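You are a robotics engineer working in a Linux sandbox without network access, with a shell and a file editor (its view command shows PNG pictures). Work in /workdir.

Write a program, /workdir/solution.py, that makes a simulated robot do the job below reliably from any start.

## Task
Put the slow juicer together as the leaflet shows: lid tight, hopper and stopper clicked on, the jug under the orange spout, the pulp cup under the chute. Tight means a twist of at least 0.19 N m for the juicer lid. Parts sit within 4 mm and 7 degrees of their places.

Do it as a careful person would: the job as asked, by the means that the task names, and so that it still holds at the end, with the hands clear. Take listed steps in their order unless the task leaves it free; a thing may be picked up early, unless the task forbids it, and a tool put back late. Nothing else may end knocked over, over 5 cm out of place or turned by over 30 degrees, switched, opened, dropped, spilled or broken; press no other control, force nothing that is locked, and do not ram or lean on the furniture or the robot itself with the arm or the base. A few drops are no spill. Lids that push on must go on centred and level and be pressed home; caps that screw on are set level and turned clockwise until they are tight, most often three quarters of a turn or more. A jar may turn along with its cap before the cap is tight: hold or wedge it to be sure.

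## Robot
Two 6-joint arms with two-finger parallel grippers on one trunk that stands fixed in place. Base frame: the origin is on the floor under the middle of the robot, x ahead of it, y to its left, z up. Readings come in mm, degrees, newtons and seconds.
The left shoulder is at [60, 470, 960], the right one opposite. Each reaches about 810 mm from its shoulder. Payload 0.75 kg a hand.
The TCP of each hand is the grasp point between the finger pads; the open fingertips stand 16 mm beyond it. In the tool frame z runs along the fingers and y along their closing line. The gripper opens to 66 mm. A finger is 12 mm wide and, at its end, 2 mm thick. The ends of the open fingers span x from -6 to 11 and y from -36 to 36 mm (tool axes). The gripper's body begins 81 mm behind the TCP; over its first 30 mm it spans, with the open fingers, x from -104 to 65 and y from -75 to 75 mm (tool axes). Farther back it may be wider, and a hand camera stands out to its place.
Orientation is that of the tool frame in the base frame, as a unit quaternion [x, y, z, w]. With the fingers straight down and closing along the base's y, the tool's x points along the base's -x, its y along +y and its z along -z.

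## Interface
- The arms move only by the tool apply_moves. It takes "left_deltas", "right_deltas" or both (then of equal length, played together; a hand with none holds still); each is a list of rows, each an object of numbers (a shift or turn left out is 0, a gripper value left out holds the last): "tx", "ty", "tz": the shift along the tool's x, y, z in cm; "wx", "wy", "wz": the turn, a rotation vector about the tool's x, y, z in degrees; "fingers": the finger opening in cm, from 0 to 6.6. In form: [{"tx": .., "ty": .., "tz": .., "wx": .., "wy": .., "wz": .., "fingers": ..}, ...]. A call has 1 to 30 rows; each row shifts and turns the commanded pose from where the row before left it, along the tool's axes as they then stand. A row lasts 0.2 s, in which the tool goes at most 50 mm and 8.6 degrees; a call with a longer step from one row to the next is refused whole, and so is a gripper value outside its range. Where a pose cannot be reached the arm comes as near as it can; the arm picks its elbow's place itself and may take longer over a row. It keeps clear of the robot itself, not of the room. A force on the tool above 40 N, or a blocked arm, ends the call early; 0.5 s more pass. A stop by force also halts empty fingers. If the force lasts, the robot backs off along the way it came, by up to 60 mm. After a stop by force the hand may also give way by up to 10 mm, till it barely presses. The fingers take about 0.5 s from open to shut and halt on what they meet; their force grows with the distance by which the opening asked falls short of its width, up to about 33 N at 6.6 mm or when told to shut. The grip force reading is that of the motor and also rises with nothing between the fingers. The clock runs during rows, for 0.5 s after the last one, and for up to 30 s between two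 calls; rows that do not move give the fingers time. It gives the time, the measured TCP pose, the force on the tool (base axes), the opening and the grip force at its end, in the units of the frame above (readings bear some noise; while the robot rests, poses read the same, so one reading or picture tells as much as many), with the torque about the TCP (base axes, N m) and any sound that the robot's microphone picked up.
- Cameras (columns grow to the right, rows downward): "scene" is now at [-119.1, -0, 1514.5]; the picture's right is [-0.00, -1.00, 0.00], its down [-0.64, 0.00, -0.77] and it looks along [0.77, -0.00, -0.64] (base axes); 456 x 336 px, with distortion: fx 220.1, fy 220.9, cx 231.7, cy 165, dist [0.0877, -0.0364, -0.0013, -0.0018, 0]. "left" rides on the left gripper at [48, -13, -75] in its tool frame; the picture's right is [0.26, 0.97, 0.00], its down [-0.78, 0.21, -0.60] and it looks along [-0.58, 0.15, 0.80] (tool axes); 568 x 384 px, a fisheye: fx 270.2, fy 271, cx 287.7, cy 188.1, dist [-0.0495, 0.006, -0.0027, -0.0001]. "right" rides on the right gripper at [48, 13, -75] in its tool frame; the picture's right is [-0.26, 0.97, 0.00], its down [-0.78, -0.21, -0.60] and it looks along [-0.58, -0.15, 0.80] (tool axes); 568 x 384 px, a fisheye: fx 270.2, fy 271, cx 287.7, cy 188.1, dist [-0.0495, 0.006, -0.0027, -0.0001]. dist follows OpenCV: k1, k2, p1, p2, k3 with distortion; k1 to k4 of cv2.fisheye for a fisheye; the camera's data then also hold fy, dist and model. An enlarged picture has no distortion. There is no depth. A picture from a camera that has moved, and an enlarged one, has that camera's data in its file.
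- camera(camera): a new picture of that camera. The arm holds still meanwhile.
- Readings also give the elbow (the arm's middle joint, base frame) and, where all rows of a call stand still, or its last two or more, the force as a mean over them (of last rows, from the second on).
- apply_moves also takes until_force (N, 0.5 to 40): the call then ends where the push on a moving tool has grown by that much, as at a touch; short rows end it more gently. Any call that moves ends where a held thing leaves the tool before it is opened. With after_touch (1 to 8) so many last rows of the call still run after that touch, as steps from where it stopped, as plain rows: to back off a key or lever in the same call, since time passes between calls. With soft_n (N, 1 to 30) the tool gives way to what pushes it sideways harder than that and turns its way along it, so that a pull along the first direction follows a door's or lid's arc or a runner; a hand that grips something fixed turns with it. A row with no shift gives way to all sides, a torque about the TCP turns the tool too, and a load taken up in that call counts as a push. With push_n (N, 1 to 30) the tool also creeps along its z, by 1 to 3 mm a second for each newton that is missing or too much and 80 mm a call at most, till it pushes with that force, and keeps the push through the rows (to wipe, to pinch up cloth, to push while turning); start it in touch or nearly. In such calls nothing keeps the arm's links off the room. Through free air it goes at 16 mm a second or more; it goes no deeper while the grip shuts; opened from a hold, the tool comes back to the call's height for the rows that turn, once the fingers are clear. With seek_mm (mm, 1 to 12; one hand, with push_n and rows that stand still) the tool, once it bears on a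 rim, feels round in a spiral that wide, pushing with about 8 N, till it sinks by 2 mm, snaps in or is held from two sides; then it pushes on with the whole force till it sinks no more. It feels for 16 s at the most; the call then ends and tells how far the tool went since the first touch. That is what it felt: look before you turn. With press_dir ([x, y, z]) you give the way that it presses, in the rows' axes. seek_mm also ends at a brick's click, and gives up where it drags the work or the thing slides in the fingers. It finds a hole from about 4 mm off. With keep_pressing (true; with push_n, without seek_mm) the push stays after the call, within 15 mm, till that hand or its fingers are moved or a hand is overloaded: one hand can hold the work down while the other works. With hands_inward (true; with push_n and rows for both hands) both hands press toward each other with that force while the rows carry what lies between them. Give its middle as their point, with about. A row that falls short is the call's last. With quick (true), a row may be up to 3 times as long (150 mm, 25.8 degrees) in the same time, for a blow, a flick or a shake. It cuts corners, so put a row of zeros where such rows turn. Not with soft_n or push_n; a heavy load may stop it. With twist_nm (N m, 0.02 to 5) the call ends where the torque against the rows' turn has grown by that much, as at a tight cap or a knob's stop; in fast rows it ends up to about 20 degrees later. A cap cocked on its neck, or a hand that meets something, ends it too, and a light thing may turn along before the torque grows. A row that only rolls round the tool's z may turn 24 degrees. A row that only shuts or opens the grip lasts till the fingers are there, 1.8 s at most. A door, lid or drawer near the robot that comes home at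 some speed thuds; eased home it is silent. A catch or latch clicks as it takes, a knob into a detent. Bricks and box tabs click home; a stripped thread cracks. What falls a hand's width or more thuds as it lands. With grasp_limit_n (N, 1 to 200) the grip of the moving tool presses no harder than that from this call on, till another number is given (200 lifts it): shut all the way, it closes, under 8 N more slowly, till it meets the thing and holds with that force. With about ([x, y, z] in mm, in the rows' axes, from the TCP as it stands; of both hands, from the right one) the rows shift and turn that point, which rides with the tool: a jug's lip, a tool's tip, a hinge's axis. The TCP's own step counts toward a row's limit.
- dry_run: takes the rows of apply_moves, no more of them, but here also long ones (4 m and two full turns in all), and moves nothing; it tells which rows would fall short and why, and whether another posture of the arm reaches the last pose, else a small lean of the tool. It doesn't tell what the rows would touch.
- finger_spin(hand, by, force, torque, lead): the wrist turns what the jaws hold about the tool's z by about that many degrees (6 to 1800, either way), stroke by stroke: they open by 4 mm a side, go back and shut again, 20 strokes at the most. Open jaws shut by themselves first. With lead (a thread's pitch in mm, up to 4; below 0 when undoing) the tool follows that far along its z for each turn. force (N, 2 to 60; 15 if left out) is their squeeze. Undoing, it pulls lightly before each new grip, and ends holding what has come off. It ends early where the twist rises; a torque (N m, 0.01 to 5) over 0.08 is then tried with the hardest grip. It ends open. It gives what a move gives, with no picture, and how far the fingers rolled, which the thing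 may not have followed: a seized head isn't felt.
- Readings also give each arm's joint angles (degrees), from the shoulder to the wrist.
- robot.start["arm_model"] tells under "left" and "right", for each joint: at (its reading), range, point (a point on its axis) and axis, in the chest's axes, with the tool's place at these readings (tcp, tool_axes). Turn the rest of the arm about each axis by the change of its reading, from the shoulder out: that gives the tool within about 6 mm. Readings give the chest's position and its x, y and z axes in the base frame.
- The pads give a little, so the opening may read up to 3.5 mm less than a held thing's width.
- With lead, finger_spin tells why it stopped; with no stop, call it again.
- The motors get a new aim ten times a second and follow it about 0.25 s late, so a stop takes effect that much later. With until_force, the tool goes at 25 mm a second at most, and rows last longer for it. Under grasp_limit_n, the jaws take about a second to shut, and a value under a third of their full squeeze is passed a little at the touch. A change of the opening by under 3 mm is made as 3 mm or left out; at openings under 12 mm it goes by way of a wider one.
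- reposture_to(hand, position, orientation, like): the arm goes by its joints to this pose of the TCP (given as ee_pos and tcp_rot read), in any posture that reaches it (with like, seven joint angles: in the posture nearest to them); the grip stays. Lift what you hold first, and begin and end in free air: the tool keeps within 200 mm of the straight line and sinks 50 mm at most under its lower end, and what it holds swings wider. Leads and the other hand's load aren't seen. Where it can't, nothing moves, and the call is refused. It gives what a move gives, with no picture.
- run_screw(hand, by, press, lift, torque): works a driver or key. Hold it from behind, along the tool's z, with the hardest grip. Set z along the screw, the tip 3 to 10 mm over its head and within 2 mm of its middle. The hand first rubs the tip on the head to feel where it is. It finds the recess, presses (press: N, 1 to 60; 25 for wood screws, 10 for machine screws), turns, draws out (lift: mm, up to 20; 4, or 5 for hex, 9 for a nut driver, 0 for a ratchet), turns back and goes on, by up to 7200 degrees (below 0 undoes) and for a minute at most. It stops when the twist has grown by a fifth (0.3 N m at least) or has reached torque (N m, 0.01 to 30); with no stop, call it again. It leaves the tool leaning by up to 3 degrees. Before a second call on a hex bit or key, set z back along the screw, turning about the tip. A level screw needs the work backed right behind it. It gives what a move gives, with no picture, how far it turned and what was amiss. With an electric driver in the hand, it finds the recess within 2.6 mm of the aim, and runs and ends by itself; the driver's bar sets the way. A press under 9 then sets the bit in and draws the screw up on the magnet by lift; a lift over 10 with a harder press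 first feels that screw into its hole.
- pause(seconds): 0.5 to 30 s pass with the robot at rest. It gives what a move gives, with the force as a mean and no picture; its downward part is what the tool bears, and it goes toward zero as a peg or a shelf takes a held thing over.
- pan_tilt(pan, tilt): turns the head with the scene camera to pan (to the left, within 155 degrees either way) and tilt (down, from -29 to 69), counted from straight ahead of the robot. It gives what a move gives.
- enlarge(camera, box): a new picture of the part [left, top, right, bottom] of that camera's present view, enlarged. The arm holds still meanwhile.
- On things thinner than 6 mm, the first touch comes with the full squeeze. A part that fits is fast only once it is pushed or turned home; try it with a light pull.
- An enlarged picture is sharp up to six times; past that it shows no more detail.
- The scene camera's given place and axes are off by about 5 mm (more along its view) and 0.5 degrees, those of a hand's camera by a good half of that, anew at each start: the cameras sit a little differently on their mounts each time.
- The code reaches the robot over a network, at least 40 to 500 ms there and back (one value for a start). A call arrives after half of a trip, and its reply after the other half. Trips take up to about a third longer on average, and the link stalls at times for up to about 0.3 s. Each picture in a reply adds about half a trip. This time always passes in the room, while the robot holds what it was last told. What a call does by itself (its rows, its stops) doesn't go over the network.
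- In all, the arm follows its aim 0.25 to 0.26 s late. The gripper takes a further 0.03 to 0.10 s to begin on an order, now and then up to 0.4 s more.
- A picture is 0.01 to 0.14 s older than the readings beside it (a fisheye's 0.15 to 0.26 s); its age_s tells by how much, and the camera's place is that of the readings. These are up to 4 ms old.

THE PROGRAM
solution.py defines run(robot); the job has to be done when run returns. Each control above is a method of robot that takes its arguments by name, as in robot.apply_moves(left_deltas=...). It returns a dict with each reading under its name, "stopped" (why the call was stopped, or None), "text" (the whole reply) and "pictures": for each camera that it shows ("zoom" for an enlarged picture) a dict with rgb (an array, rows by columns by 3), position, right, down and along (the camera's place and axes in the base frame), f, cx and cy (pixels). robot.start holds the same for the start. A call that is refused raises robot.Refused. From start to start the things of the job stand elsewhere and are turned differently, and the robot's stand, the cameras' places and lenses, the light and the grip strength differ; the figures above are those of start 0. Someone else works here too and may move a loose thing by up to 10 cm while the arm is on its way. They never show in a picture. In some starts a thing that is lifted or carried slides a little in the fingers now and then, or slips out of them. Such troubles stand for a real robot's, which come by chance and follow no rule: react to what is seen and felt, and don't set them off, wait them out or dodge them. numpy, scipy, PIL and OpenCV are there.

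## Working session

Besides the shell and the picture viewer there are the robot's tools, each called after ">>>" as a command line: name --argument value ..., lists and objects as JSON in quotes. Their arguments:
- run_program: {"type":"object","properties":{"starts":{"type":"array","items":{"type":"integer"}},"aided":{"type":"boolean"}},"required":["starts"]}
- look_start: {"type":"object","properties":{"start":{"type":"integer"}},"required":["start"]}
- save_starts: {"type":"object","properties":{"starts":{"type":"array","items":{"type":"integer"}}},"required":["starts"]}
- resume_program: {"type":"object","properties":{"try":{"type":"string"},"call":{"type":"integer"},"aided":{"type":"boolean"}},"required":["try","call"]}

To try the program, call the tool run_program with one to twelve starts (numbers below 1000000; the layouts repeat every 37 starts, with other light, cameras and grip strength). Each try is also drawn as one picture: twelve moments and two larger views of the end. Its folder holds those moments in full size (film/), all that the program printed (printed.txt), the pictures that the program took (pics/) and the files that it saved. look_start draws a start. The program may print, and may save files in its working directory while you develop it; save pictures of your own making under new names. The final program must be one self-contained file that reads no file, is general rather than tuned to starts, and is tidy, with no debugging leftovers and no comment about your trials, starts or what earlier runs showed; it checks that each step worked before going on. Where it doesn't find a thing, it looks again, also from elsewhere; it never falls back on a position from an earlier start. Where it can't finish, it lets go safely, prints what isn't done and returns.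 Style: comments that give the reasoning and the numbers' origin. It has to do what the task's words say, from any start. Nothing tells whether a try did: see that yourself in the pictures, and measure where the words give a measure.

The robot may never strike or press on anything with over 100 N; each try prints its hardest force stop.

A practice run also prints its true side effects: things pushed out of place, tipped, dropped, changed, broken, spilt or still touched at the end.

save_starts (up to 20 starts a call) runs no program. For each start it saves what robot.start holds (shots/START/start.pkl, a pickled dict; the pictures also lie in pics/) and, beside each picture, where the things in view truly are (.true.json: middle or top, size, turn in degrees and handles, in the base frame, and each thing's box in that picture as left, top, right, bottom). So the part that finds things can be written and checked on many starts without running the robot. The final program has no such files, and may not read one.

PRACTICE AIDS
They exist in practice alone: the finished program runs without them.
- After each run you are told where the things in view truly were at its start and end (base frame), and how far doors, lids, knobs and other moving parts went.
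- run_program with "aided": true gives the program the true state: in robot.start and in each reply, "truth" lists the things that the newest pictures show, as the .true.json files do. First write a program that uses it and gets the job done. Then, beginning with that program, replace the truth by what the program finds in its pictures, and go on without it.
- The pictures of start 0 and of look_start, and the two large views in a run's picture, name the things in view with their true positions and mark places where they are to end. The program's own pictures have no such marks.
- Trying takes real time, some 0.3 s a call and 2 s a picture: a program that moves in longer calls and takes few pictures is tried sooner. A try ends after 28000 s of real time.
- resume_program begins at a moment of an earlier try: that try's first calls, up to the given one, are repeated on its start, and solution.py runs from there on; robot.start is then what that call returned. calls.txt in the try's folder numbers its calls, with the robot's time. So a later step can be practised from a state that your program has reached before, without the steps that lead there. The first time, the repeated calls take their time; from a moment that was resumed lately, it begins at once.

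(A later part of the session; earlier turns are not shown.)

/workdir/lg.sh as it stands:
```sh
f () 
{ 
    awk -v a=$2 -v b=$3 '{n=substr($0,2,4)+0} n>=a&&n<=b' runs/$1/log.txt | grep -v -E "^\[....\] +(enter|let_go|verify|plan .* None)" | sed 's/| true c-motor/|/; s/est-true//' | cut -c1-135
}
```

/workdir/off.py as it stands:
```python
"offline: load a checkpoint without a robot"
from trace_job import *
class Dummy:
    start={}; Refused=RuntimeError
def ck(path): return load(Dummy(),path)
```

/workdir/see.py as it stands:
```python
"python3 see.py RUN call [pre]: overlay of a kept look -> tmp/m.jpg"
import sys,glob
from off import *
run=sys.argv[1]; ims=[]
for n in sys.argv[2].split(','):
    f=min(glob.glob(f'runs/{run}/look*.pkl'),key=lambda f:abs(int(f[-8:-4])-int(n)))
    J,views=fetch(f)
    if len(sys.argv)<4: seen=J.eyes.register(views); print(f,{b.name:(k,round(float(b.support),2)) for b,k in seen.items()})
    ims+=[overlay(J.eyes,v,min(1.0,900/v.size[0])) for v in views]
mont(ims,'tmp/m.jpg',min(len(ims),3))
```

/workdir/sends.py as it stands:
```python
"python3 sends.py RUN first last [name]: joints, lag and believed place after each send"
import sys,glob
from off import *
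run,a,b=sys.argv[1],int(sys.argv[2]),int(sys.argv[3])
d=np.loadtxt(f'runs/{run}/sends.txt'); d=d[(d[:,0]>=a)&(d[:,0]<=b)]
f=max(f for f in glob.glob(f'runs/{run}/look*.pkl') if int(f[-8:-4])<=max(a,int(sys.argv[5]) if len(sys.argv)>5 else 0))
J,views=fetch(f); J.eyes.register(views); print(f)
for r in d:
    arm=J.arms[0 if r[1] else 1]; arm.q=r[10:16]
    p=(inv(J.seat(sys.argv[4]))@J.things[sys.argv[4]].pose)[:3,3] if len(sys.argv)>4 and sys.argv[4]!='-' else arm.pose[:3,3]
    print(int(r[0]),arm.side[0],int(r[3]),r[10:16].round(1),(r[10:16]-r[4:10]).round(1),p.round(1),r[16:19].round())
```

```bash
cd /workdir; . ./lg.sh; f 033_start5 295 309 | head -12; f 033_start5 600 648 | tail -24; python3 sends.py 033_start5 640 650 | cut -c1-110; echo START2; f 033_start2 344 398 | tail -12;  grep -E "FIT cage|!!" runs/033_start2/log.txt | sed -n '11,16p' | cut -c1-100; python3 see.py 033_start0 249
```

```text
[ 295] == FIT stopper t 416.1 cpu 66 22:17:52
[ 295] shift stopper 
[ 295]  pick left stopper [ 0.  8. 28.] 
[ 299]      look stopper stopper:  [ 1.6  5.4 -0.1] lean 0.1/0 yaw 0.0/-69 foot 744.9/745.0 sup 0.93
[ 302]      look stopper stopper:  [ 1.6  5.5 -0.1] lean 0.1/0 yaw 0.0/-69 foot 744.9/745.0 sup 0.90
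[ 306]     held gap 21.8 grip 32.8 F [-3.1 -2.1  0.2] q [ 28.6  55.7  94.2 -52.1  73.2 149.6]
[ 309]     look stopper stopper:  [1.2 5.4 0.1] lean 2.3/2 yaw 0.2/-68 foot 784.1/784.0 sup 0.86
[ 309]  set_down left [406. -81. 757.] 
[ 309]   !! Trouble('no free way for the left hand')
[ 309] recover 
[ 309]  set_down left [427. 488. 745.] 
[ 609]     look auger off [ 1.3 -0.9 80.5] lean 0.7 yaw -30 sup 0.65/0.75 | [2. 0.] foot 971.0 tilt 2
[ 615]     look auger off [ 0.7  0.1 79.1] lean 0.4 yaw -29 sup 0.64/0.77 | [1. 1.] foot 970.0 tilt 1
[ 628]    lowered to 25.8 of -3.0 F [ 10.5 -11.8   5.7]
[ 630]    lowered to 22.5 of -3.0 F [ 1.4 -2.6  7.6]
[ 633]    lowered to 14.7 of -3.0 F [  9.2 -11.6   4.5]
[ 634]    lowered to 14.5 of -3.0 F [-5.7  2.8  2.7]
[ 635]    lowered to 14.1 of -3.0 F [-12.9  11.1  -1.4]
[ 636]    lowered to 14.0 of -3.0 F [-9.   8.2  0.7]
[ 637]    lowered to 13.9 of -3.0 F [-10.7   9.6  -1.7]
[ 638]    lowered to 14.2 of -3.0 F [-14.4  11.9  -3. ]
[ 639]    lowered to 14.2 of -3.0 F [-13.6   8.8  -1.7]
[ 640]    lowered to 14.0 of -3.0 F [-14.    9.2  -3.4]
[ 641]    lowered to 14.2 of -3.0 F [-16.4  11.2  -3.2]
[ 642]    lowered to 14.1 of -3.0 F [-15.4   9.6  -3.5]
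[ 643]    lowered to 13.8 of -3.0 F [-16.1  11.4  -2.7]
[ 644]    lowered to 14.1 of -3.0 F [-17.6  10.7  -2.9]
[ 648]    look auger off [-0.1 -2.4 13.8] lean 0.1 yaw -94 sup 0.76/0.80 | [ 0. -1.] foot 905.0 tilt 1
[ 648]   !! Trouble('the left hand cannot reach')
[ 648] recover 
[ 648]  set_down left [544. 310. 757.] 
[ 648]   !! Trouble('no free way for the left hand')
[ 648] == FIT auger t 962.7 cpu 175 22:28:29
[ 648]   plan auger left cost 0.1 turn 270 pad [ 0.  0. 68.] lean 30
[ 648] pick left auger [-2. -2. 78.] 
runs/033_start5/look0615.pkl
640 l 10 [-39.9  44.2  47.3 -15.7  70.9  48.8] [-0.4 -0.5  0.4  0.1  0.2 -1.2] [470.   72.2 984.1] [-14.   9. 
641 l 10 [-39.5  45.5  45.  -16.8  73.3  53.3] [-0.5 -0.4  0.1  0.   0.4 -1.9] [470.1  71.7 984.4] [-16.  11. 
642 l 10 [-39.   47.   42.3 -18.2  76.1  58.2] [-0.4 -0.1 -0.3 -0.3  0.8 -2. ] [470.3  71.5 984.3] [-15.  10. 
643 l 10 [-38.8  48.5  39.8 -18.8  78.6  63.3] [-0.5 -0.2 -0.2 -0.1  0.6 -1.7] [470.   70.9 984. ] [-16.  11. 
644 l 10 [-38.5  50.4  36.3 -19.7  81.8  67.8] [-0.5  0.1 -0.8 -0.2  1.  -1.9] [470.1  69.9 984.3] [-18.  11. 
645 l 1 [-38.6  50.8  35.4 -19.5  82.5  67.2] [-0.2  1.2 -0.5  0.2  1.3 -0.8] [470.2  69.8 984.5] [-21.  16. -
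649 l 3 [-38.6  51.   35.1 -19.5  82.   67.6] [-0.2  1.3 -0.8  0.2  0.8 -0.4] [472.3  68.1 985. ] [ 3. -2.  0.
650 l 24 [-43.8  32.8  57.7  -4.5  55.    3.5] [-0.2  1.3 -0.7 -0.3  0.4 -0.1] [ 473.1   68.9 1043. ] [ 6. -5.
START2
[ 378]     look stopper stopper:  [ 6.3 -1.8 -1.1] lean 0.1/0 yaw -40.9/28 foot 755.9/757.0 sup 0.85
[ 381]     look stopper stopper:  [ 6.4 -1.8 -0.9] lean 0.1/0 yaw -40.9/28 foot 756.1/757.0 sup 0.84
[ 383]    held gap 21.4 grip 32.9 F [ 2.7  4.9 -0.5] q [ 64.8  69.2  43.  -31.8  48.8  56.7]
[ 386]    look stopper stopper:  [ 6.9 -1.7 -1. ] lean 1.4/1 yaw -41.0/28 foot 793.0/794.0 sup 0.82
[ 386] steady_bowl 
[ 391]     look stopper stopper:  [ 5.9 -2.7 -3. ] lean 1.4/0 yaw -41.0/28 foot 793.0/796.0 sup 0.82
[ 394]     look stopper stopper:  [ 5.9 -2.7 -3. ] lean 1.4/0 yaw -41.0/28 foot 793.0/796.0 sup 0.82
[ 398]    held gap 4.1 grip 32.5 F [-2.7  6.   1. ] q [-57.4  55.9  38.   32.   60.  -51.3]
[ 398] insert right stopper -45 
[ 398]  !! Trouble('no free way for the right hand')
[ 398] recover 
[ 398]  set_down right [413.  61. 756.] 
[1391]   !! Trouble('the fingers did not shut on the pusher as they should')
[1408]   !! Trouble('the fingers did not shut on the pusher as they should')
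[1425]   !! Trouble('the fingers did not shut on the pusher as they should')
runs/033_start0/look0249.pkl {'finger': (135, 0.99), 'board': (515, 0.63), 'jug': (368, 0.21), 'sieve': (370, 0.94), 'bowl': (196, 0.75), 'lid': (352, 0.82), 'motor': (615, 0.88), 'cup': (327, 0.95), 'hopper': (166, 0.79)}
```

View /workdir/tmp/m.jpg

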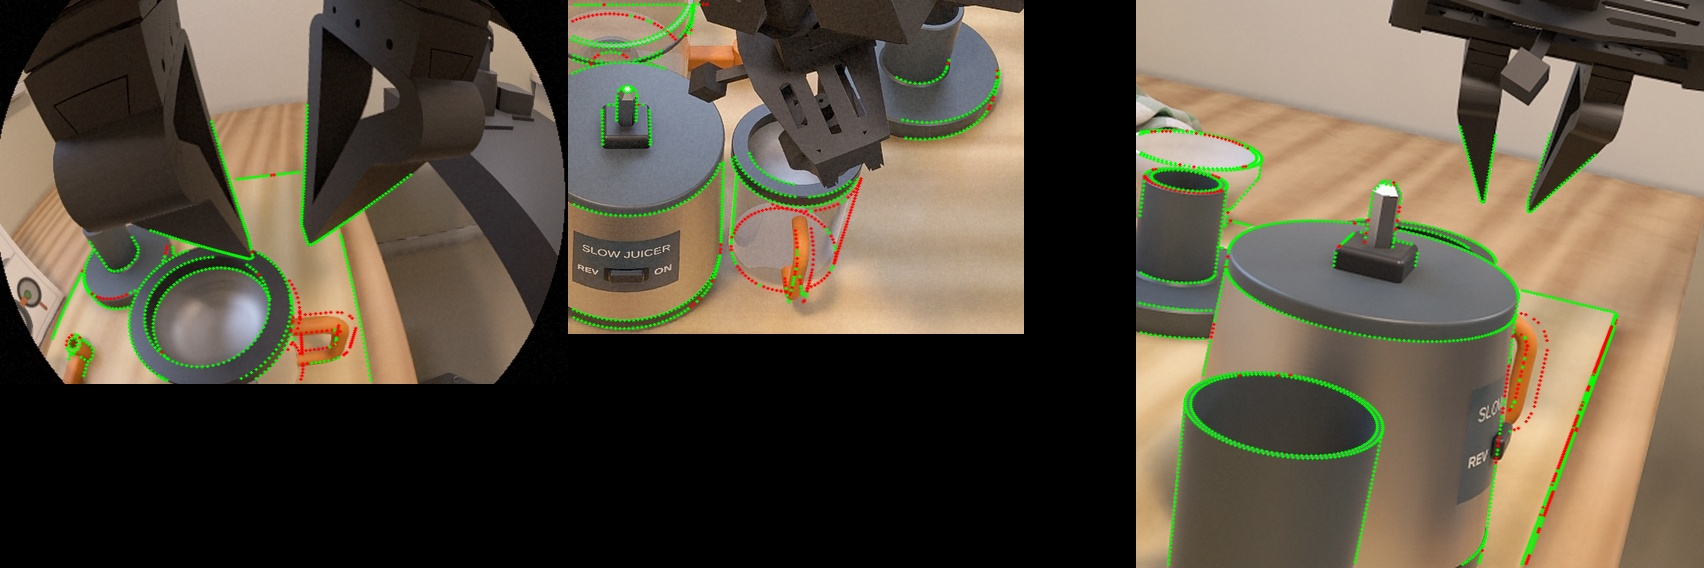

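```bash
cd /workdir; ls; wc -l src/*.py; df -h /workdir | tail -1
```

```text
__pycache__
ba.py
ba2.py
dbg.py
dev.py
ed.py
exp.py
fitarm.py
fitfinger.py
harness.py
lg.sh
lint.py
lst.py
models0.py
mont.py
off.py
override.py
ovl.py
pics
runs
see.py
sends.py
shots
show.py
solution.py
src
start0
tmp
trace_job.py
  419 src/a_geo.py
  106 src/b_parts.py
  323 src/c_arm.py
  190 src/d_eyes.py
  166 src/d_find.py
  175 src/e_plan.py
  201 src/f_moves.py
  284 src/g_job.py
    8 src/z_log.py
 1872 total
/dev/vda        252G   12G   71G  14% /
```

```bash
cd /workdir; cat src/a_geo.py src/b_parts.py
```

```text
import functools
import itertools
from dataclasses import dataclass

import cv2
import numpy as np
from scipy.spatial import ConvexHull
from scipy.spatial.transform import Rotation
from src.z_log import LOG, LOG2

# ----------------------------------------------------------------------------
# Poses: 4 x 4 matrices, mm and degrees
# ----------------------------------------------------------------------------

UP = np.array([0.0, 0.0, 1.0])


def pose(R=np.eye(3), p=(0, 0, 0)):
    M = np.eye(4)
    M[:3, :3], M[:3, 3] = R, p
    return M


def inv(M):
    return pose(M[:3, :3].T, -M[:3, :3].T @ M[:3, 3])


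def hinge(axis, angle):
    """Turns about x, y or z (0, 1, 2), for one angle or an array of them."""
    a = np.radians(angle)
    M = np.zeros(np.shape(a) + (4, 4)) + np.eye(4)
    i, j = (axis + 1) % 3, (axis + 2) % 3
    M[..., i, i], M[..., i, j], M[..., j, i], M[..., j, j] = np.cos(a), -np.sin(a), np.sin(a), np.cos(a)
    return M


def rot(v):
    """Rotation matrix of a rotation vector."""
    return cv2.Rodrigues(np.radians(v))[0]


def rotvec(R):
    return Rotation.from_matrix(R).as_rotvec(degrees=True)


def spin(angle):
    return hinge(2, angle)


def apply(M, P):
    """Points P carried by the pose M; a stack of poses gives a stack of point sets."""
    shift = M[:3, 3] if M.ndim == 2 else M[..., None, :3, 3]
    return np.asarray(P, float) @ np.swapaxes(M[..., :3, :3], -1, -2) + shift


def shifted(M, d):
    return pose(p=d) @ M


def nudged(M, twist):
    """M shifted by twist[:3] and turned about its own origin by twist[3:] (base axes)."""
    return pose(rot(twist[3:]) @ M[:3, :3], M[:3, 3] + twist[:3])


def carry(p):
    """Turns a twist about the point p into the same motion as a twist about the origin."""
    return np.block([[np.eye(3), np.radians(np.cross(np.eye(3), p))], [np.zeros((3, 3)), np.eye(3)]])


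def gap(A, B):
    """The twist that takes A to B."""
    return np.r_[B[:3, 3] - A[:3, 3], rotvec(B[:3, :3] @ A[:3, :3].T)]


def norm(v):
    return np.sqrt(np.sum(np.square(v), axis=-1))


def unit(v):
    return v / np.maximum(norm(v), 1e-9)[..., None]


def lean(M):
    """Angle between a part's axis and the vertical."""
    return np.degrees(np.arccos(np.clip(M[2, 2], -1, 1)))


def yaw(M):
    return np.degrees(np.arctan2(M[1, 0] - M[0, 1], M[0, 0] + M[1, 1]))


def wrap(angle, period=360):
    return (angle + period / 2) % period - period / 2


# ----------------------------------------------------------------------------
# Solids. Each tells the distance of points from it (for clearance and for what
# hides what) and the edges that an eye sees of it: points, the direction
# across the edge, and whether the edge is an outline or a crease.
# ----------------------------------------------------------------------------

def spaced(a, b, step):
    n = max(1, int(round(np.linalg.norm(b - a) / step)))
    return a + (b - a) * ((np.arange(n) + 0.5) / n)[:, None]


class Lathe:
    """A turned solid. The (r, z) profile runs counter-clockwise; a third value marks a crease that shows."""

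    CELL, PAD = 0.5, 12

    def __init__(self, profile, at=(0, 0, 0), clear=False):
        self.rz = np.array([p[:2] for p in profile], float)
        self.creased = np.array([len(p) > 2 for p in profile])
        self.at, self.clear = np.array(at, float), clear
        d = np.roll(self.rz, -1, 0) - self.rz
        self.normal = unit(d[:, ::-1] * [1, -1])
        before = np.roll(d, 1, 0)
        self.convex = before[:, 0] * d[:, 1] - before[:, 1] * d[:, 0] > 0
        self.low, self.high = np.array([0, self.rz[:, 1].min() - self.PAD]), self.rz.max(0) + self.PAD
        grid = np.stack(np.meshgrid(*[np.arange(a, b + 1, self.CELL) for a, b in zip(self.low, self.high)],
                                    indexing="ij"), -1)
        far, inside = np.full(grid.shape[:2], 1e9), np.zeros(grid.shape[:2], bool)
        for a, e in zip(self.rz, d):
            q = grid - a
            if a[0] > 0 or e[0] != 0:
                far = np.minimum(far, norm(q - np.clip(q @ e / (e @ e), 0, 1)[..., None] * e))
            if e[1] != 0:
                t = (q[..., 1] + 1e-6) / e[1]
                inside ^= (t >= 0) & (t < 1) & (q[..., 0] < t * e[0])
        self.table = np.where(inside, -far, far)
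        r = self.rz[:, 0].max()
        self.box = self.at + np.array([[-r, -r, self.rz[:, 1].min()], [r, r, self.rz[:, 1].max()]])

    def dist(self, P):
        P = P - self.at
        r, z = np.hypot(P[..., 0], P[..., 1]), P[..., 2]
        rc, zc = np.minimum(r, self.high[0]), np.clip(z, self.low[1], self.high[1])
        i, j = (rc / self.CELL + 0.5).astype(int), ((zc - self.low[1]) / self.CELL + 0.5).astype(int)
        return self.table[i, j] + np.hypot(r - rc, z - zc)

    def skin(self, step):
        rings = [ring(r, z, step)[0] for a, b in zip(self.rz, np.roll(self.rz, -1, 0))
                 for r, z in np.vstack([a, spaced(a, b, step)[1:]]) if r > 0]
        return np.vstack(rings) + self.at

    def edges(self, eye, step):
        eye, out = eye - self.at, []
        for i, (r, z) in enumerate(self.rz):
            na, nb = self.normal[i - 1], self.normal[i]
            if r > 0 and (self.convex[i] or self.creased[i]):
                X, radial = ring(r, z, step)
                view = eye - X
                flat = np.sum(view * radial, 1)
                fa, fb = na[0] * flat + na[1] * view[:, 2] > 0, nb[0] * flat + nb[1] * view[:, 2] > 0
                outline = (fa != fb) & self.convex[i]
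                keep = outline | (self.creased[i] & (fa & fb | self.clear))
                N = unit(np.cross(np.cross(UP, radial), view))
                N *= np.sign(np.sum(N * ((na + nb)[0] * radial + (na + nb)[1] * UP), 1))[:, None]
                out.append((X[keep], N[keep], outline[keep]))
            if nb[0] > 0.05:
                cos = (nb[0] * r - nb[1] * (eye[2] - z)) / (nb[0] * np.hypot(*eye[:2]) + 1e-9)
                if abs(cos) < 1:
                    rz = spaced(self.rz[i], self.rz[(i + 1) % len(self.rz)], step)
                    for a in np.arctan2(eye[1], eye[0]) + np.arccos(cos) * np.array([-1, 1]):
                        axes = np.array([[np.cos(a), np.sin(a), 0], UP])
                        out.append((rz @ axes, np.tile(nb @ axes, (len(rz), 1)), np.ones(len(rz), bool)))
        X, N, outline = map(np.concatenate, zip(*out))
        return X + self.at, N, outline


def ring(r, z, step):
    a = np.linspace(0, 2 * np.pi, max(8, int(2 * np.pi * r / step)), endpoint=False)
    radial = np.c_[np.cos(a), np.sin(a), 0 * a]
    return radial * r + z * UP, radial


class Hull:
    """A convex solid round some corners, grown by a rounding radius."""

    clear = False

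    def __init__(self, corners, radius=0.0, creases=False):
        self.corners, self.radius, self.creases = np.array(corners, float), radius, creases
        hull = ConvexHull(self.corners)
        self.planes = np.unique(hull.equations.round(6), axis=0)
        self.lines = [(self.corners[np.intersect1d(hull.simplices[f], hull.simplices[g])],
                       hull.equations[f, :3], hull.equations[g, :3])
                      for f in range(len(hull.simplices)) for g in hull.neighbors[f]
                      if f < g and hull.equations[f, :3] @ hull.equations[g, :3] < 0.9999]
        self.box = np.array([self.corners.min(0) - radius, self.corners.max(0) + radius])

    def dist(self, P):
        return (P @ self.planes[:, :3].T + self.planes[:, 3]).max(-1) - self.radius

    def skin(self, step):
        points = [np.vstack([ends, spaced(*ends, step)]) + self.radius * unit(na + nb) for ends, na, nb in self.lines]
        grid = np.array(list(itertools.product(*[spaced(a[None], b[None], step)[:, 0] for a, b in self.box.T])))
        depth = grid @ self.planes[:, :3].T + self.planes[:, 3] - self.radius
        onto_faces = grid - depth.max(1)[:, None] * self.planes[depth.argmax(1), :3]
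        return np.vstack(points + [onto_faces[(np.abs(depth.max(1)) < step * 0.6) & (self.dist(onto_faces) < 0.1)]])

    def edges(self, eye, step):
        out = []
        for (a, b), na, nb in self.lines:
            facing = int(na @ (eye - a) > 0) + int(nb @ (eye - a) > 0)
            if facing == 1 or (facing == 2 and self.creases):
                X = spaced(a, b, step)
                N = unit(np.cross(b - a, eye - a))
                N = N * np.sign(N @ (na + nb))
                out.append((X + self.radius * (N if facing == 1 else unit(na + nb)), np.tile(N, (len(X), 1)),
                            np.full(len(X), facing == 1)))
        return tuple(map(np.concatenate, zip(*out))) if out else (np.zeros((0, 3)), np.zeros((0, 3)), np.zeros(0, bool))


def block(xs, ys, zs, radius=0.0, creases=False):
    return Hull(list(itertools.product(*[(a + radius, b - radius) for a, b in (xs, ys, zs)])), radius, creases)


class Wire:
    """A round rod along a path."""

    clear = False

    def __init__(self, path, radius):
        self.path, self.radius = np.array(path, float), radius
        self.box = np.array([self.path.min(0) - radius, self.path.max(0) + radius])

    def dist(self, P):
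        d = 1e9
        for a, b in zip(self.path, self.path[1:]):
            q, e = P - a, b - a
            d = np.minimum(d, norm(q - np.clip(q @ e / (e @ e), 0, 1)[..., None] * e))
        return d - self.radius

    def skin(self, step):
        middle = np.vstack([spaced(a, b, step) for a, b in zip(self.path, self.path[1:])])
        return np.vstack([middle + self.radius * d for d in np.vstack([np.eye(3), -np.eye(3)])])

    def edges(self, eye, step):
        out = []
        for a, b in zip(self.path, self.path[1:]):
            X = spaced(a, b, step)
            N = np.tile(unit(np.cross(b - a, eye - a)), (len(X), 1))
            out += [(X + s * self.radius * N, s * N, np.ones(len(X), bool)) for s in (-1, 1)]
        return tuple(map(np.concatenate, zip(*out)))


class Shape:
    """A rigid thing made of solids."""

    def __init__(self, *solids):
        self.solids, self.skins = solids, {}
        boxes = np.vstack([s.box for s in solids])
        self.box = np.array([boxes.min(0), boxes.max(0)])
        self.middle, self.reach = self.box.mean(0), norm(self.box[1] - self.box[0]) / 2

    def dist(self, P):
        return np.min([s.dist(P) for s in self.solids], 0)

    def skin(self, step):
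        """Points on the surface, about one to each cube of this size."""
        if step not in self.skins:
            P = np.vstack([s.skin(step) for s in self.solids])
            P = P[np.argsort(-norm(P - self.middle))]
            self.skins[step] = P[np.unique(np.round(P / step), axis=0, return_index=True)[1]]
        return self.skins[step]

    def edges(self, eye, step):
        found = [s.edges(eye, step) for s in self.solids]
        which = np.concatenate([np.full(len(f[0]), k) for k, f in enumerate(found)])
        return (*map(np.concatenate, zip(*found)), which)

    def hides(self, P, eye, grow=-0.4, which=None):
        """Which points lie behind this shape (grown by so many mm), seen from the eye.

        For the shape's own edges, `which` names the solid of each: a convex one cannot hide its own.
        """
        hidden = np.zeros(len(P), bool)
        ray = eye - P
        length = norm(ray)
        ray = ray / length[:, None] + 1e-12
        for index, solid in enumerate(self.solids):
            if solid.clear:
                continue
            t = (solid.box[:, None] + max(grow, 0) * np.array([-1, 1])[:, None, None] - P) / ray
            t0, t1 = np.maximum(t.min(0).max(1), 0), np.minimum(t.max(0).min(1), length)
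            k = np.nonzero((t0 < t1) & ~hidden & ((which != index) | isinstance(solid, Lathe)))[0]
            if len(k) == 0:
                continue
            if isinstance(solid, Hull):
                rate = ray[k] @ solid.planes[:, :3].T
                cut = (solid.radius + grow - solid.planes[:, 3] - P[k] @ solid.planes[:, :3].T) / rate
                hidden[k] = (np.maximum(np.where(rate < 0, cut, 0).max(1), t0[k])
                             < np.minimum(np.where(rate > 0, cut, 1e9).min(1), t1[k]))
                continue
            t = t0[k]
            while len(k):  # step along the rays by the free distance, 1.5 mm at least
                d = solid.dist(P[k] + t[:, None] * ray[k]) - grow
                hidden[k[d < 0]] = True
                t = t + np.maximum(d, 1.5)
                go_on = (d >= 0) & (t < t1[k])
                k, t = k[go_on], t[go_on]
        return hidden


# ----------------------------------------------------------------------------
# Pictures
# ----------------------------------------------------------------------------

class View:
    """A picture with its lens and its camera's pose."""

    def __init__(self, picture):
        self.lens = picture
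        axes = np.array([picture["right"], picture["down"], picture["along"]]).T
        self.pose = pose(Rotation.from_matrix(axes).as_matrix(), picture["position"])
        rgb = cv2.GaussianBlur(np.asarray(picture["rgb"], np.float32), (0, 0), 0.8)
        self.size = np.array(rgb.shape[1::-1])
        # Logarithms make an edge equally strong in any light; the offset keeps the grain of dark pixels small.
        r, g, b = np.log(rgb + 25).transpose(2, 0, 1)
        self.tones = np.dstack([(r + g + b) / 3, 1.5 * (b - r), 2.5 * (g - (r + b) / 2)])
        corner = norm(np.maximum([picture["cx"], picture["cy"]], self.size - [picture["cx"], picture["cy"]]))
        self.half_angle = 1.15 if picture.get("model") == "fisheye" else np.arctan(corner / picture["f"])
        self.camera, self.on_camera, self.maps = None, None, {}

    def mount(self, camera, given):
        """Ties the view to a camera's body; `given` is where the robot reckoned that camera to be."""
        self.camera, self.on_camera = camera, inv(given) @ self.pose
        return self

    def follow(self):
        """Takes the pose that is now believed of the camera."""
        self.pose = self.camera.pose @ self.on_camera

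    def project(self, P):
        x, y, z = np.moveaxis(apply(inv(self.pose), P), -1, 0)
        lens = self.lens
        if lens.get("model") == "fisheye":
            r = np.hypot(x, y)
            angle = np.arctan2(r, z)
            scale = angle * np.polyval([*lens["dist"][::-1], 1], angle ** 2) / np.maximum(r, 1e-9)
            x, y = x * scale, y * scale
        else:
            z = np.maximum(z, 1e-3)
            x, y = x / z, y / z
            if "dist" in lens:
                k1, k2, p1, p2, k3 = lens["dist"]
                r2 = np.minimum(x * x + y * y, 2.5)
                scale = np.polyval([k3, k2, k1, 1], r2)
                x, y = (x * scale + 2 * p1 * x * y + p2 * (r2 + 2 * x * x),
                        y * scale + 2 * p2 * x * y + p1 * (r2 + 2 * y * y))
        return np.stack([lens["f"] * x + lens["cx"], lens.get("fy", lens["f"]) * y + lens["cy"]], -1)

    def shows(self, uv, margin=3):
        inside = np.all((uv > margin) & (uv < self.size - 1 - margin), -1)
        if self.lens.get("model") == "fisheye":  # the lens's round image ends about 280 px from its middle
            inside &= norm(uv - [self.lens["cx"], self.lens["cy"]]) < 272 - margin
        return inside

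    def sample(self, uv, image=None):
        flat = uv.reshape(-1, uv.shape[-2], 2).astype(np.float32)
        out = cv2.remap(self.tones if image is None else image, flat, None, cv2.INTER_LINEAR,
                        borderMode=cv2.BORDER_REPLICATE)
        return out.reshape(*uv.shape[:-1], -1)

    def across(self, X, N):
        """Pixels of edge points, the unit direction across the edge, and pixels per mm along it."""
        uv = self.project(X)
        g = (self.project(X + 0.2 * N) - uv) / 0.2
        return uv, unit(g), norm(g)

    def strength(self, uv, d, reach):
        """How strong an edge lies at each half pixel within reach across the given ones."""
        s = np.arange(-reach - 1, reach + 1.25, 0.5)
        line = uv[:, None] + s[:, None] * d[:, None]
        side = 1.5 * (d[:, ::-1] * [1, -1])[:, None]
        a, b, c = self.sample(line - side), self.sample(line), self.sample(line + side)
        mean = (a + b + c) / 3
        slope = (mean[:, 2:] - mean[:, :-2])
        # What changes along the edge is texture or an edge that crosses this one.
        return s[1:-1], np.maximum(norm(slope) - 0.6 * norm(c - a)[:, 1:-1] / 3, 0), slope

    def match(self, X, N, reach):
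        """For each edge point of a model: how many mm along N the picture has that edge, and how surely."""
        uv, d, scale = self.across(X, N)
        s, power, _ = self.strength(uv, d, reach)
        peak = (power[:, 1:-1] >= power[:, :-2]) & (power[:, 1:-1] > power[:, 2:])
        merit = np.where(peak, power[:, 1:-1] / (power[:, 1:-1] + 0.08), 0) * np.exp(-(s[1:-1] / reach) ** 2)
        row, k = np.arange(len(X)), merit.argmax(1) + 1
        a, b, c = power[row, k - 1], power[row, k], power[row, k + 1]
        px = s[k] + 0.25 * (a - c) / np.minimum(a - 2 * b + c, -1e-6)
        sure = np.where(merit.max(1) > 0, b ** 2 / (b ** 2 + 0.035 ** 2), 0)
        return np.clip(px, -reach, reach) / scale, scale, sure

    def edge_maps(self, slack):
        """Per direction (8 over half a turn): how near each pixel is to an edge, less the clutter around it."""
        if slack not in self.maps:
            gx, gy = (cv2.Sobel(self.tones, cv2.CV_32F, *o, scale=1 / 8) for o in ((1, 0), (0, 1)))
            xx, xy, yy = (gx * gx).sum(2), (gx * gy).sum(2), (gy * gy).sum(2)
            maps = []
            for a in np.arange(8) * np.pi / 8:
                c, s = np.float32(np.cos(a)), np.float32(np.sin(a))
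                on = np.maximum(c * c * xx + 2 * c * s * xy + s * s * yy, 0)
                power = np.maximum(np.sqrt(on) - 2 * np.sqrt(np.maximum(xx + yy - on, 0)), 0) ** 2
                power = cv2.dilate(power / (power + 0.04 ** 2), np.ones((2 * (slack // 2) + 1,) * 2))
                maps.append(cv2.GaussianBlur(power, (0, 0), 0.6 * slack) - 0.7 * cv2.blur(power, (8 * slack + 9,) * 2))
            self.maps[slack] = np.array(maps)
        return self.maps[slack]

    def agreement(self, maps, uv, d):
        """Mean of edge maps at pixels uv (..., n, 2), whose edges face the directions d (n, 2)."""
        bins = np.round(np.arctan2(d[..., 1], d[..., 0]) * 8 / np.pi).astype(int) % 8
        u, v = (np.clip(uv[..., k] + 0.5, 0, self.size[k] - 1).astype(int) for k in (0, 1))
        return maps[bins, v, u].mean(-1)

    def likeness(self, tone):
        """How near each pixel is to this colour, from 0 to 1. The scales are about twice the scatter between lights."""
        return np.exp(-0.5 * np.sum(np.square((self.tones - np.float32(tone)) / np.float32([0.4, 0.35, 0.3])), -1))
from src.a_geo import *
# ----------------------------------------------------------------------------
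# The things. Each has its origin under the middle of its foot, z up its axis and
# x, y as the robot's when it is turned as the leaflet shows. The sizes were
# measured by fitting these outlines to close-up pictures (good to about 0.3 mm).
# ----------------------------------------------------------------------------

C = "crease"
TABLE = 745  # the height of the table's top


def post(azimuth, half_width):
    return Hull(apply(spin(azimuth), block((51.2, 54.2), (-half_width, half_width), (7.5, 50)).corners))


SHAPES = {
    "board": Shape(block((-170, 170), (-400, 400), (0, 12), 1.5, creases=True)),
    "motor": Shape(Lathe([(0, 0), (64, 0), (67.8, 4), (68.1, 14, C), (62, 117, C), (61.8, 123), (61, 124.2), (0, 124.2)]),
                   block((-14.7, 14.7), (-14.7, 14.7), (122, 134.4), 2.5),
                   Lathe([(0, 130), (6, 130), (6, 157.3), (2.8, 162, C), (0, 162)])),
    "cup": Shape(Lathe([(0, 0), (31, 0), (32.9, 1.3), (35.9, 100, C), (33.9, 100, C), (30.8, 3), (0, 3)])),
    "jug": Shape(Lathe([(0, 0), (36.7, 0, C), (40.1, 92, C), (37.9, 92, C), (34.5, 3), (0, 3)], clear=True),
                 Wire([(-41, 0, 76.4), (-57.3, 0, 76), (-62, 0, 73.5), (-65.3, 0, 67.2), (-64.7, 0, 34.3),
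                       (-62.2, 0, 27.2), (-56.7, 0, 22.8), (-39, 0, 21)], 5)),
    "sieve": Shape(Lathe([(0, 0), (15, 0), (26.5, 8.8), (34, 20.5), (42.3, 20.5), (42.3, 29.7, C), (32.4, 29.9, C),
                          (32.4, 20.5, C), (25.5, 9.5), (14.5, 1.5), (0, 1.5)])),
    "bowl": Shape(Lathe([(16, 0), (59.6, 0, C), (60.1, 78, C), (56.4, 78, C), (56.6, 6), (16, 6)], clear=True),
                  Lathe([(59.8, 60), (61.1, 60), (61.1, 63.2), (59.8, 63.2)]),
                  block((-15.4, 15.4), (59.6, 103.5), (0.4, 23.2), 2.5),
                  block((-7.7, 7.7), (-95.8, -59.5), (0.2, 15.4), 2),
                  Lathe([(6.8, 0), (11.1, 0), (11.2, 21.5, C), (6.8, 21.8, C)], at=(0, -105, 0))),
    "stopper": Shape(Lathe([(0, 0), (4.5, 0), (6.3, 2), (6.3, 11.5), (12, 11.5), (12, 25.8), (10.6, 28, C), (0, 28)])),
    "cage": Shape(Lathe([(50.4, 50), (54.8, 50.3), (54.8, 61.8, C), (50.3, 62, C)]),
                  Lathe([(50.4, 0), (54.5, 0), (54.6, 7.5, C), (50.3, 7.9, C)]),
                  post(-45, 4), post(135, 4), post(45, 3.5), post(-135, 3.5)),
    "strainer": Shape(Lathe([(33.1, 0), (35.8, 0), (36.7, 7.3), (47, 57), (48, 63.3), (54.5, 63.3), (54.5, 68),
                             (45.8, 68, C), (44.4, 55.5), (34.5, 7.3)])),
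    "auger": Shape(Lathe([(0, 0), (29.5, 0), (31.4, 20), (26.3, 39.7), (19.3, 51.2), (8.3, 60), (8.4, 72.6),
                          (7, 75, C), (0, 75)])),
    "lid": Shape(Lathe([(61.5, 0), (64.1, 0), (64.3, 14.4), (62.5, 16.6, C), (27.5, 16.6), (24.3, 18.5, C), (24.2, 74, C),
                        (20.5, 74, C), (20.5, 13), (61.5, 13)])),
    "hopper": Shape(Lathe([(25, 0), (29.2, 0), (29.3, 13.1), (33.2, 15), (47.1, 37.8), (47.2, 50, C), (43.9, 50, C),
                           (44, 39), (30.5, 16.9, C), (21.3, 16.9, C), (21.3, 14), (25, 14)])),
    "pusher": Shape(Lathe([(0, 0), (17.5, 0), (19.6, 2), (19.4, 52), (26.7, 52), (26.9, 56.3, C), (12.6, 59.8, C),
                           (12, 92), (14.9, 94.8), (12.9, 101, C), (0, 101)])),
}


# Mean colours in the terms of View.tones (lightness, blueness, greenness), less that of the board.
# The plainest come first: they are looked for in this order, and what is found explains its edges away.
COLOURS = {"motor": (-0.4, 0.5, -0.15), "lid": (-0.6, 0.75, -0.15), "cup": (-0.9, 0.6, -0.15), "sieve": (-0.6, 0.7, -0.2),
           "strainer": (-0.8, 0.35, -0.15), "pusher": (-0.95, 0.3, -0.2), "hopper": (0, 0.4, -0.15),
           "auger": (-0.75, -0.45, -0.1), "cage": (0.05, 0.35, -0.15), "bowl": (-0.25, 0.25, -0.15),
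           "jug": (-0.25, 0.2, -0.15), "stopper": (-0.45, 0.35, 1.1)}
ORANGE = (-0.6, -1.3, 0)  # the last solid of the jug, the bowl and the cage, which shows how they are turned


def finger_shape(side):
    """One finger in the tool frame, with y counted from the middle of its tip's inner face."""
    def slices(*rows):
        return Hull([(x, side * y, z) for z, xs, ys in rows for x in xs for y in ys])

    return Shape(slices((16, (-1.2, 8.4), (0.1, 1.6)), (-38, (-20, 19.2), (5.1, 25.2))),
                 slices((-34, (-19, 19), (4.7, 24)), (-47, (-24, 27), (5, 27)), (-58, (-24, 27), (5, 27)),
                        (-60, (-17, 18), (3, 27)), (-82, (-17, 18), (3, 27))))


FINGERS = {side: finger_shape(side) for side in (1, -1)}
# The rail, the wrist, the housing on the tool's -x side and the hand camera on its +x side.
HAND = Shape(block((-26, 26), (-76, 76), (-113, -81)), block((-32, 32), (-32, 32), (-225, -100)),
             block((-104, -26), (-26, 26), (-142, -81)), block((26, 66), (-28, 28), (-102, -72)))

# The leaflet stands behind the board; this is the room kept free for it, in the board's frame.
LEAFLET = Shape(Hull([(x, y, z) for x, z in ((195, 0), (420, 0), (270, 290), (330, 290)) for y in (-240, 260)]))


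@dataclass
class Part:
    """How a part is held and where it belongs."""

    base: str        # the thing that it goes onto or beside
    seat: tuple      # where its foot belongs, in the frame of that thing
    lead: float      # how far it goes down from the first rim that it must pass
    radius: float    # it is pinched by its wall at this radius (0: it is taken round its middle) ...
    height: float    # ... and height,
    width: float     # where it is this thick
    taper: float = 0.0   # and leans outward by so many degrees
    period: float = 0.0  # after how many degrees it looks the same again (0: it is round)
    drop: float = 0.0    # how far it is let fall where the fingers cannot follow it
    proud: float = 0.0   # how far above its seat it stays until it is screwed or pressed home


# In the leaflet's order. The places of the cup and the jug are scaled from its view from above.
PARTS = {
    "cup": Part("motor", (0, 110, 0), 0, 34.6, 88, 2, taper=1.8),
    "jug": Part("motor", (0, -114, 0), 0, 38.7, 80, 2.2, taper=2.1, period=360),
    "sieve": Part("jug", (0, 0, 71.5), 21, 37.4, 26, 10),
    "bowl": Part("motor", (0, 0, 125), 38, 58.3, 69, 3.7, period=360),
    "stopper": Part("bowl", (0, -105, 10.3), 11.5, 0, 21, 24, proud=1),
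    "cage": Part("bowl", (0, 0, 8), 70, 52.6, 58, 4.5, period=180, drop=21),
    "strainer": Part("bowl", (0, 0, 8), 70, 50.2, 66, 8.7, drop=12),
    "auger": Part("bowl", (0, 0, 10.2), 68, 0, 68, 16.7),
    "lid": Part("bowl", (0, 0, 64), 14, 0, 50, 48.5, proud=7),
    "hopper": Part("lid", (0, 0, 60), 14, 45.6, 44, 3.3, proud=1),
    "pusher": Part("hopper", (0, 0, -35), 52, 0, 92, 29.8),
}
```

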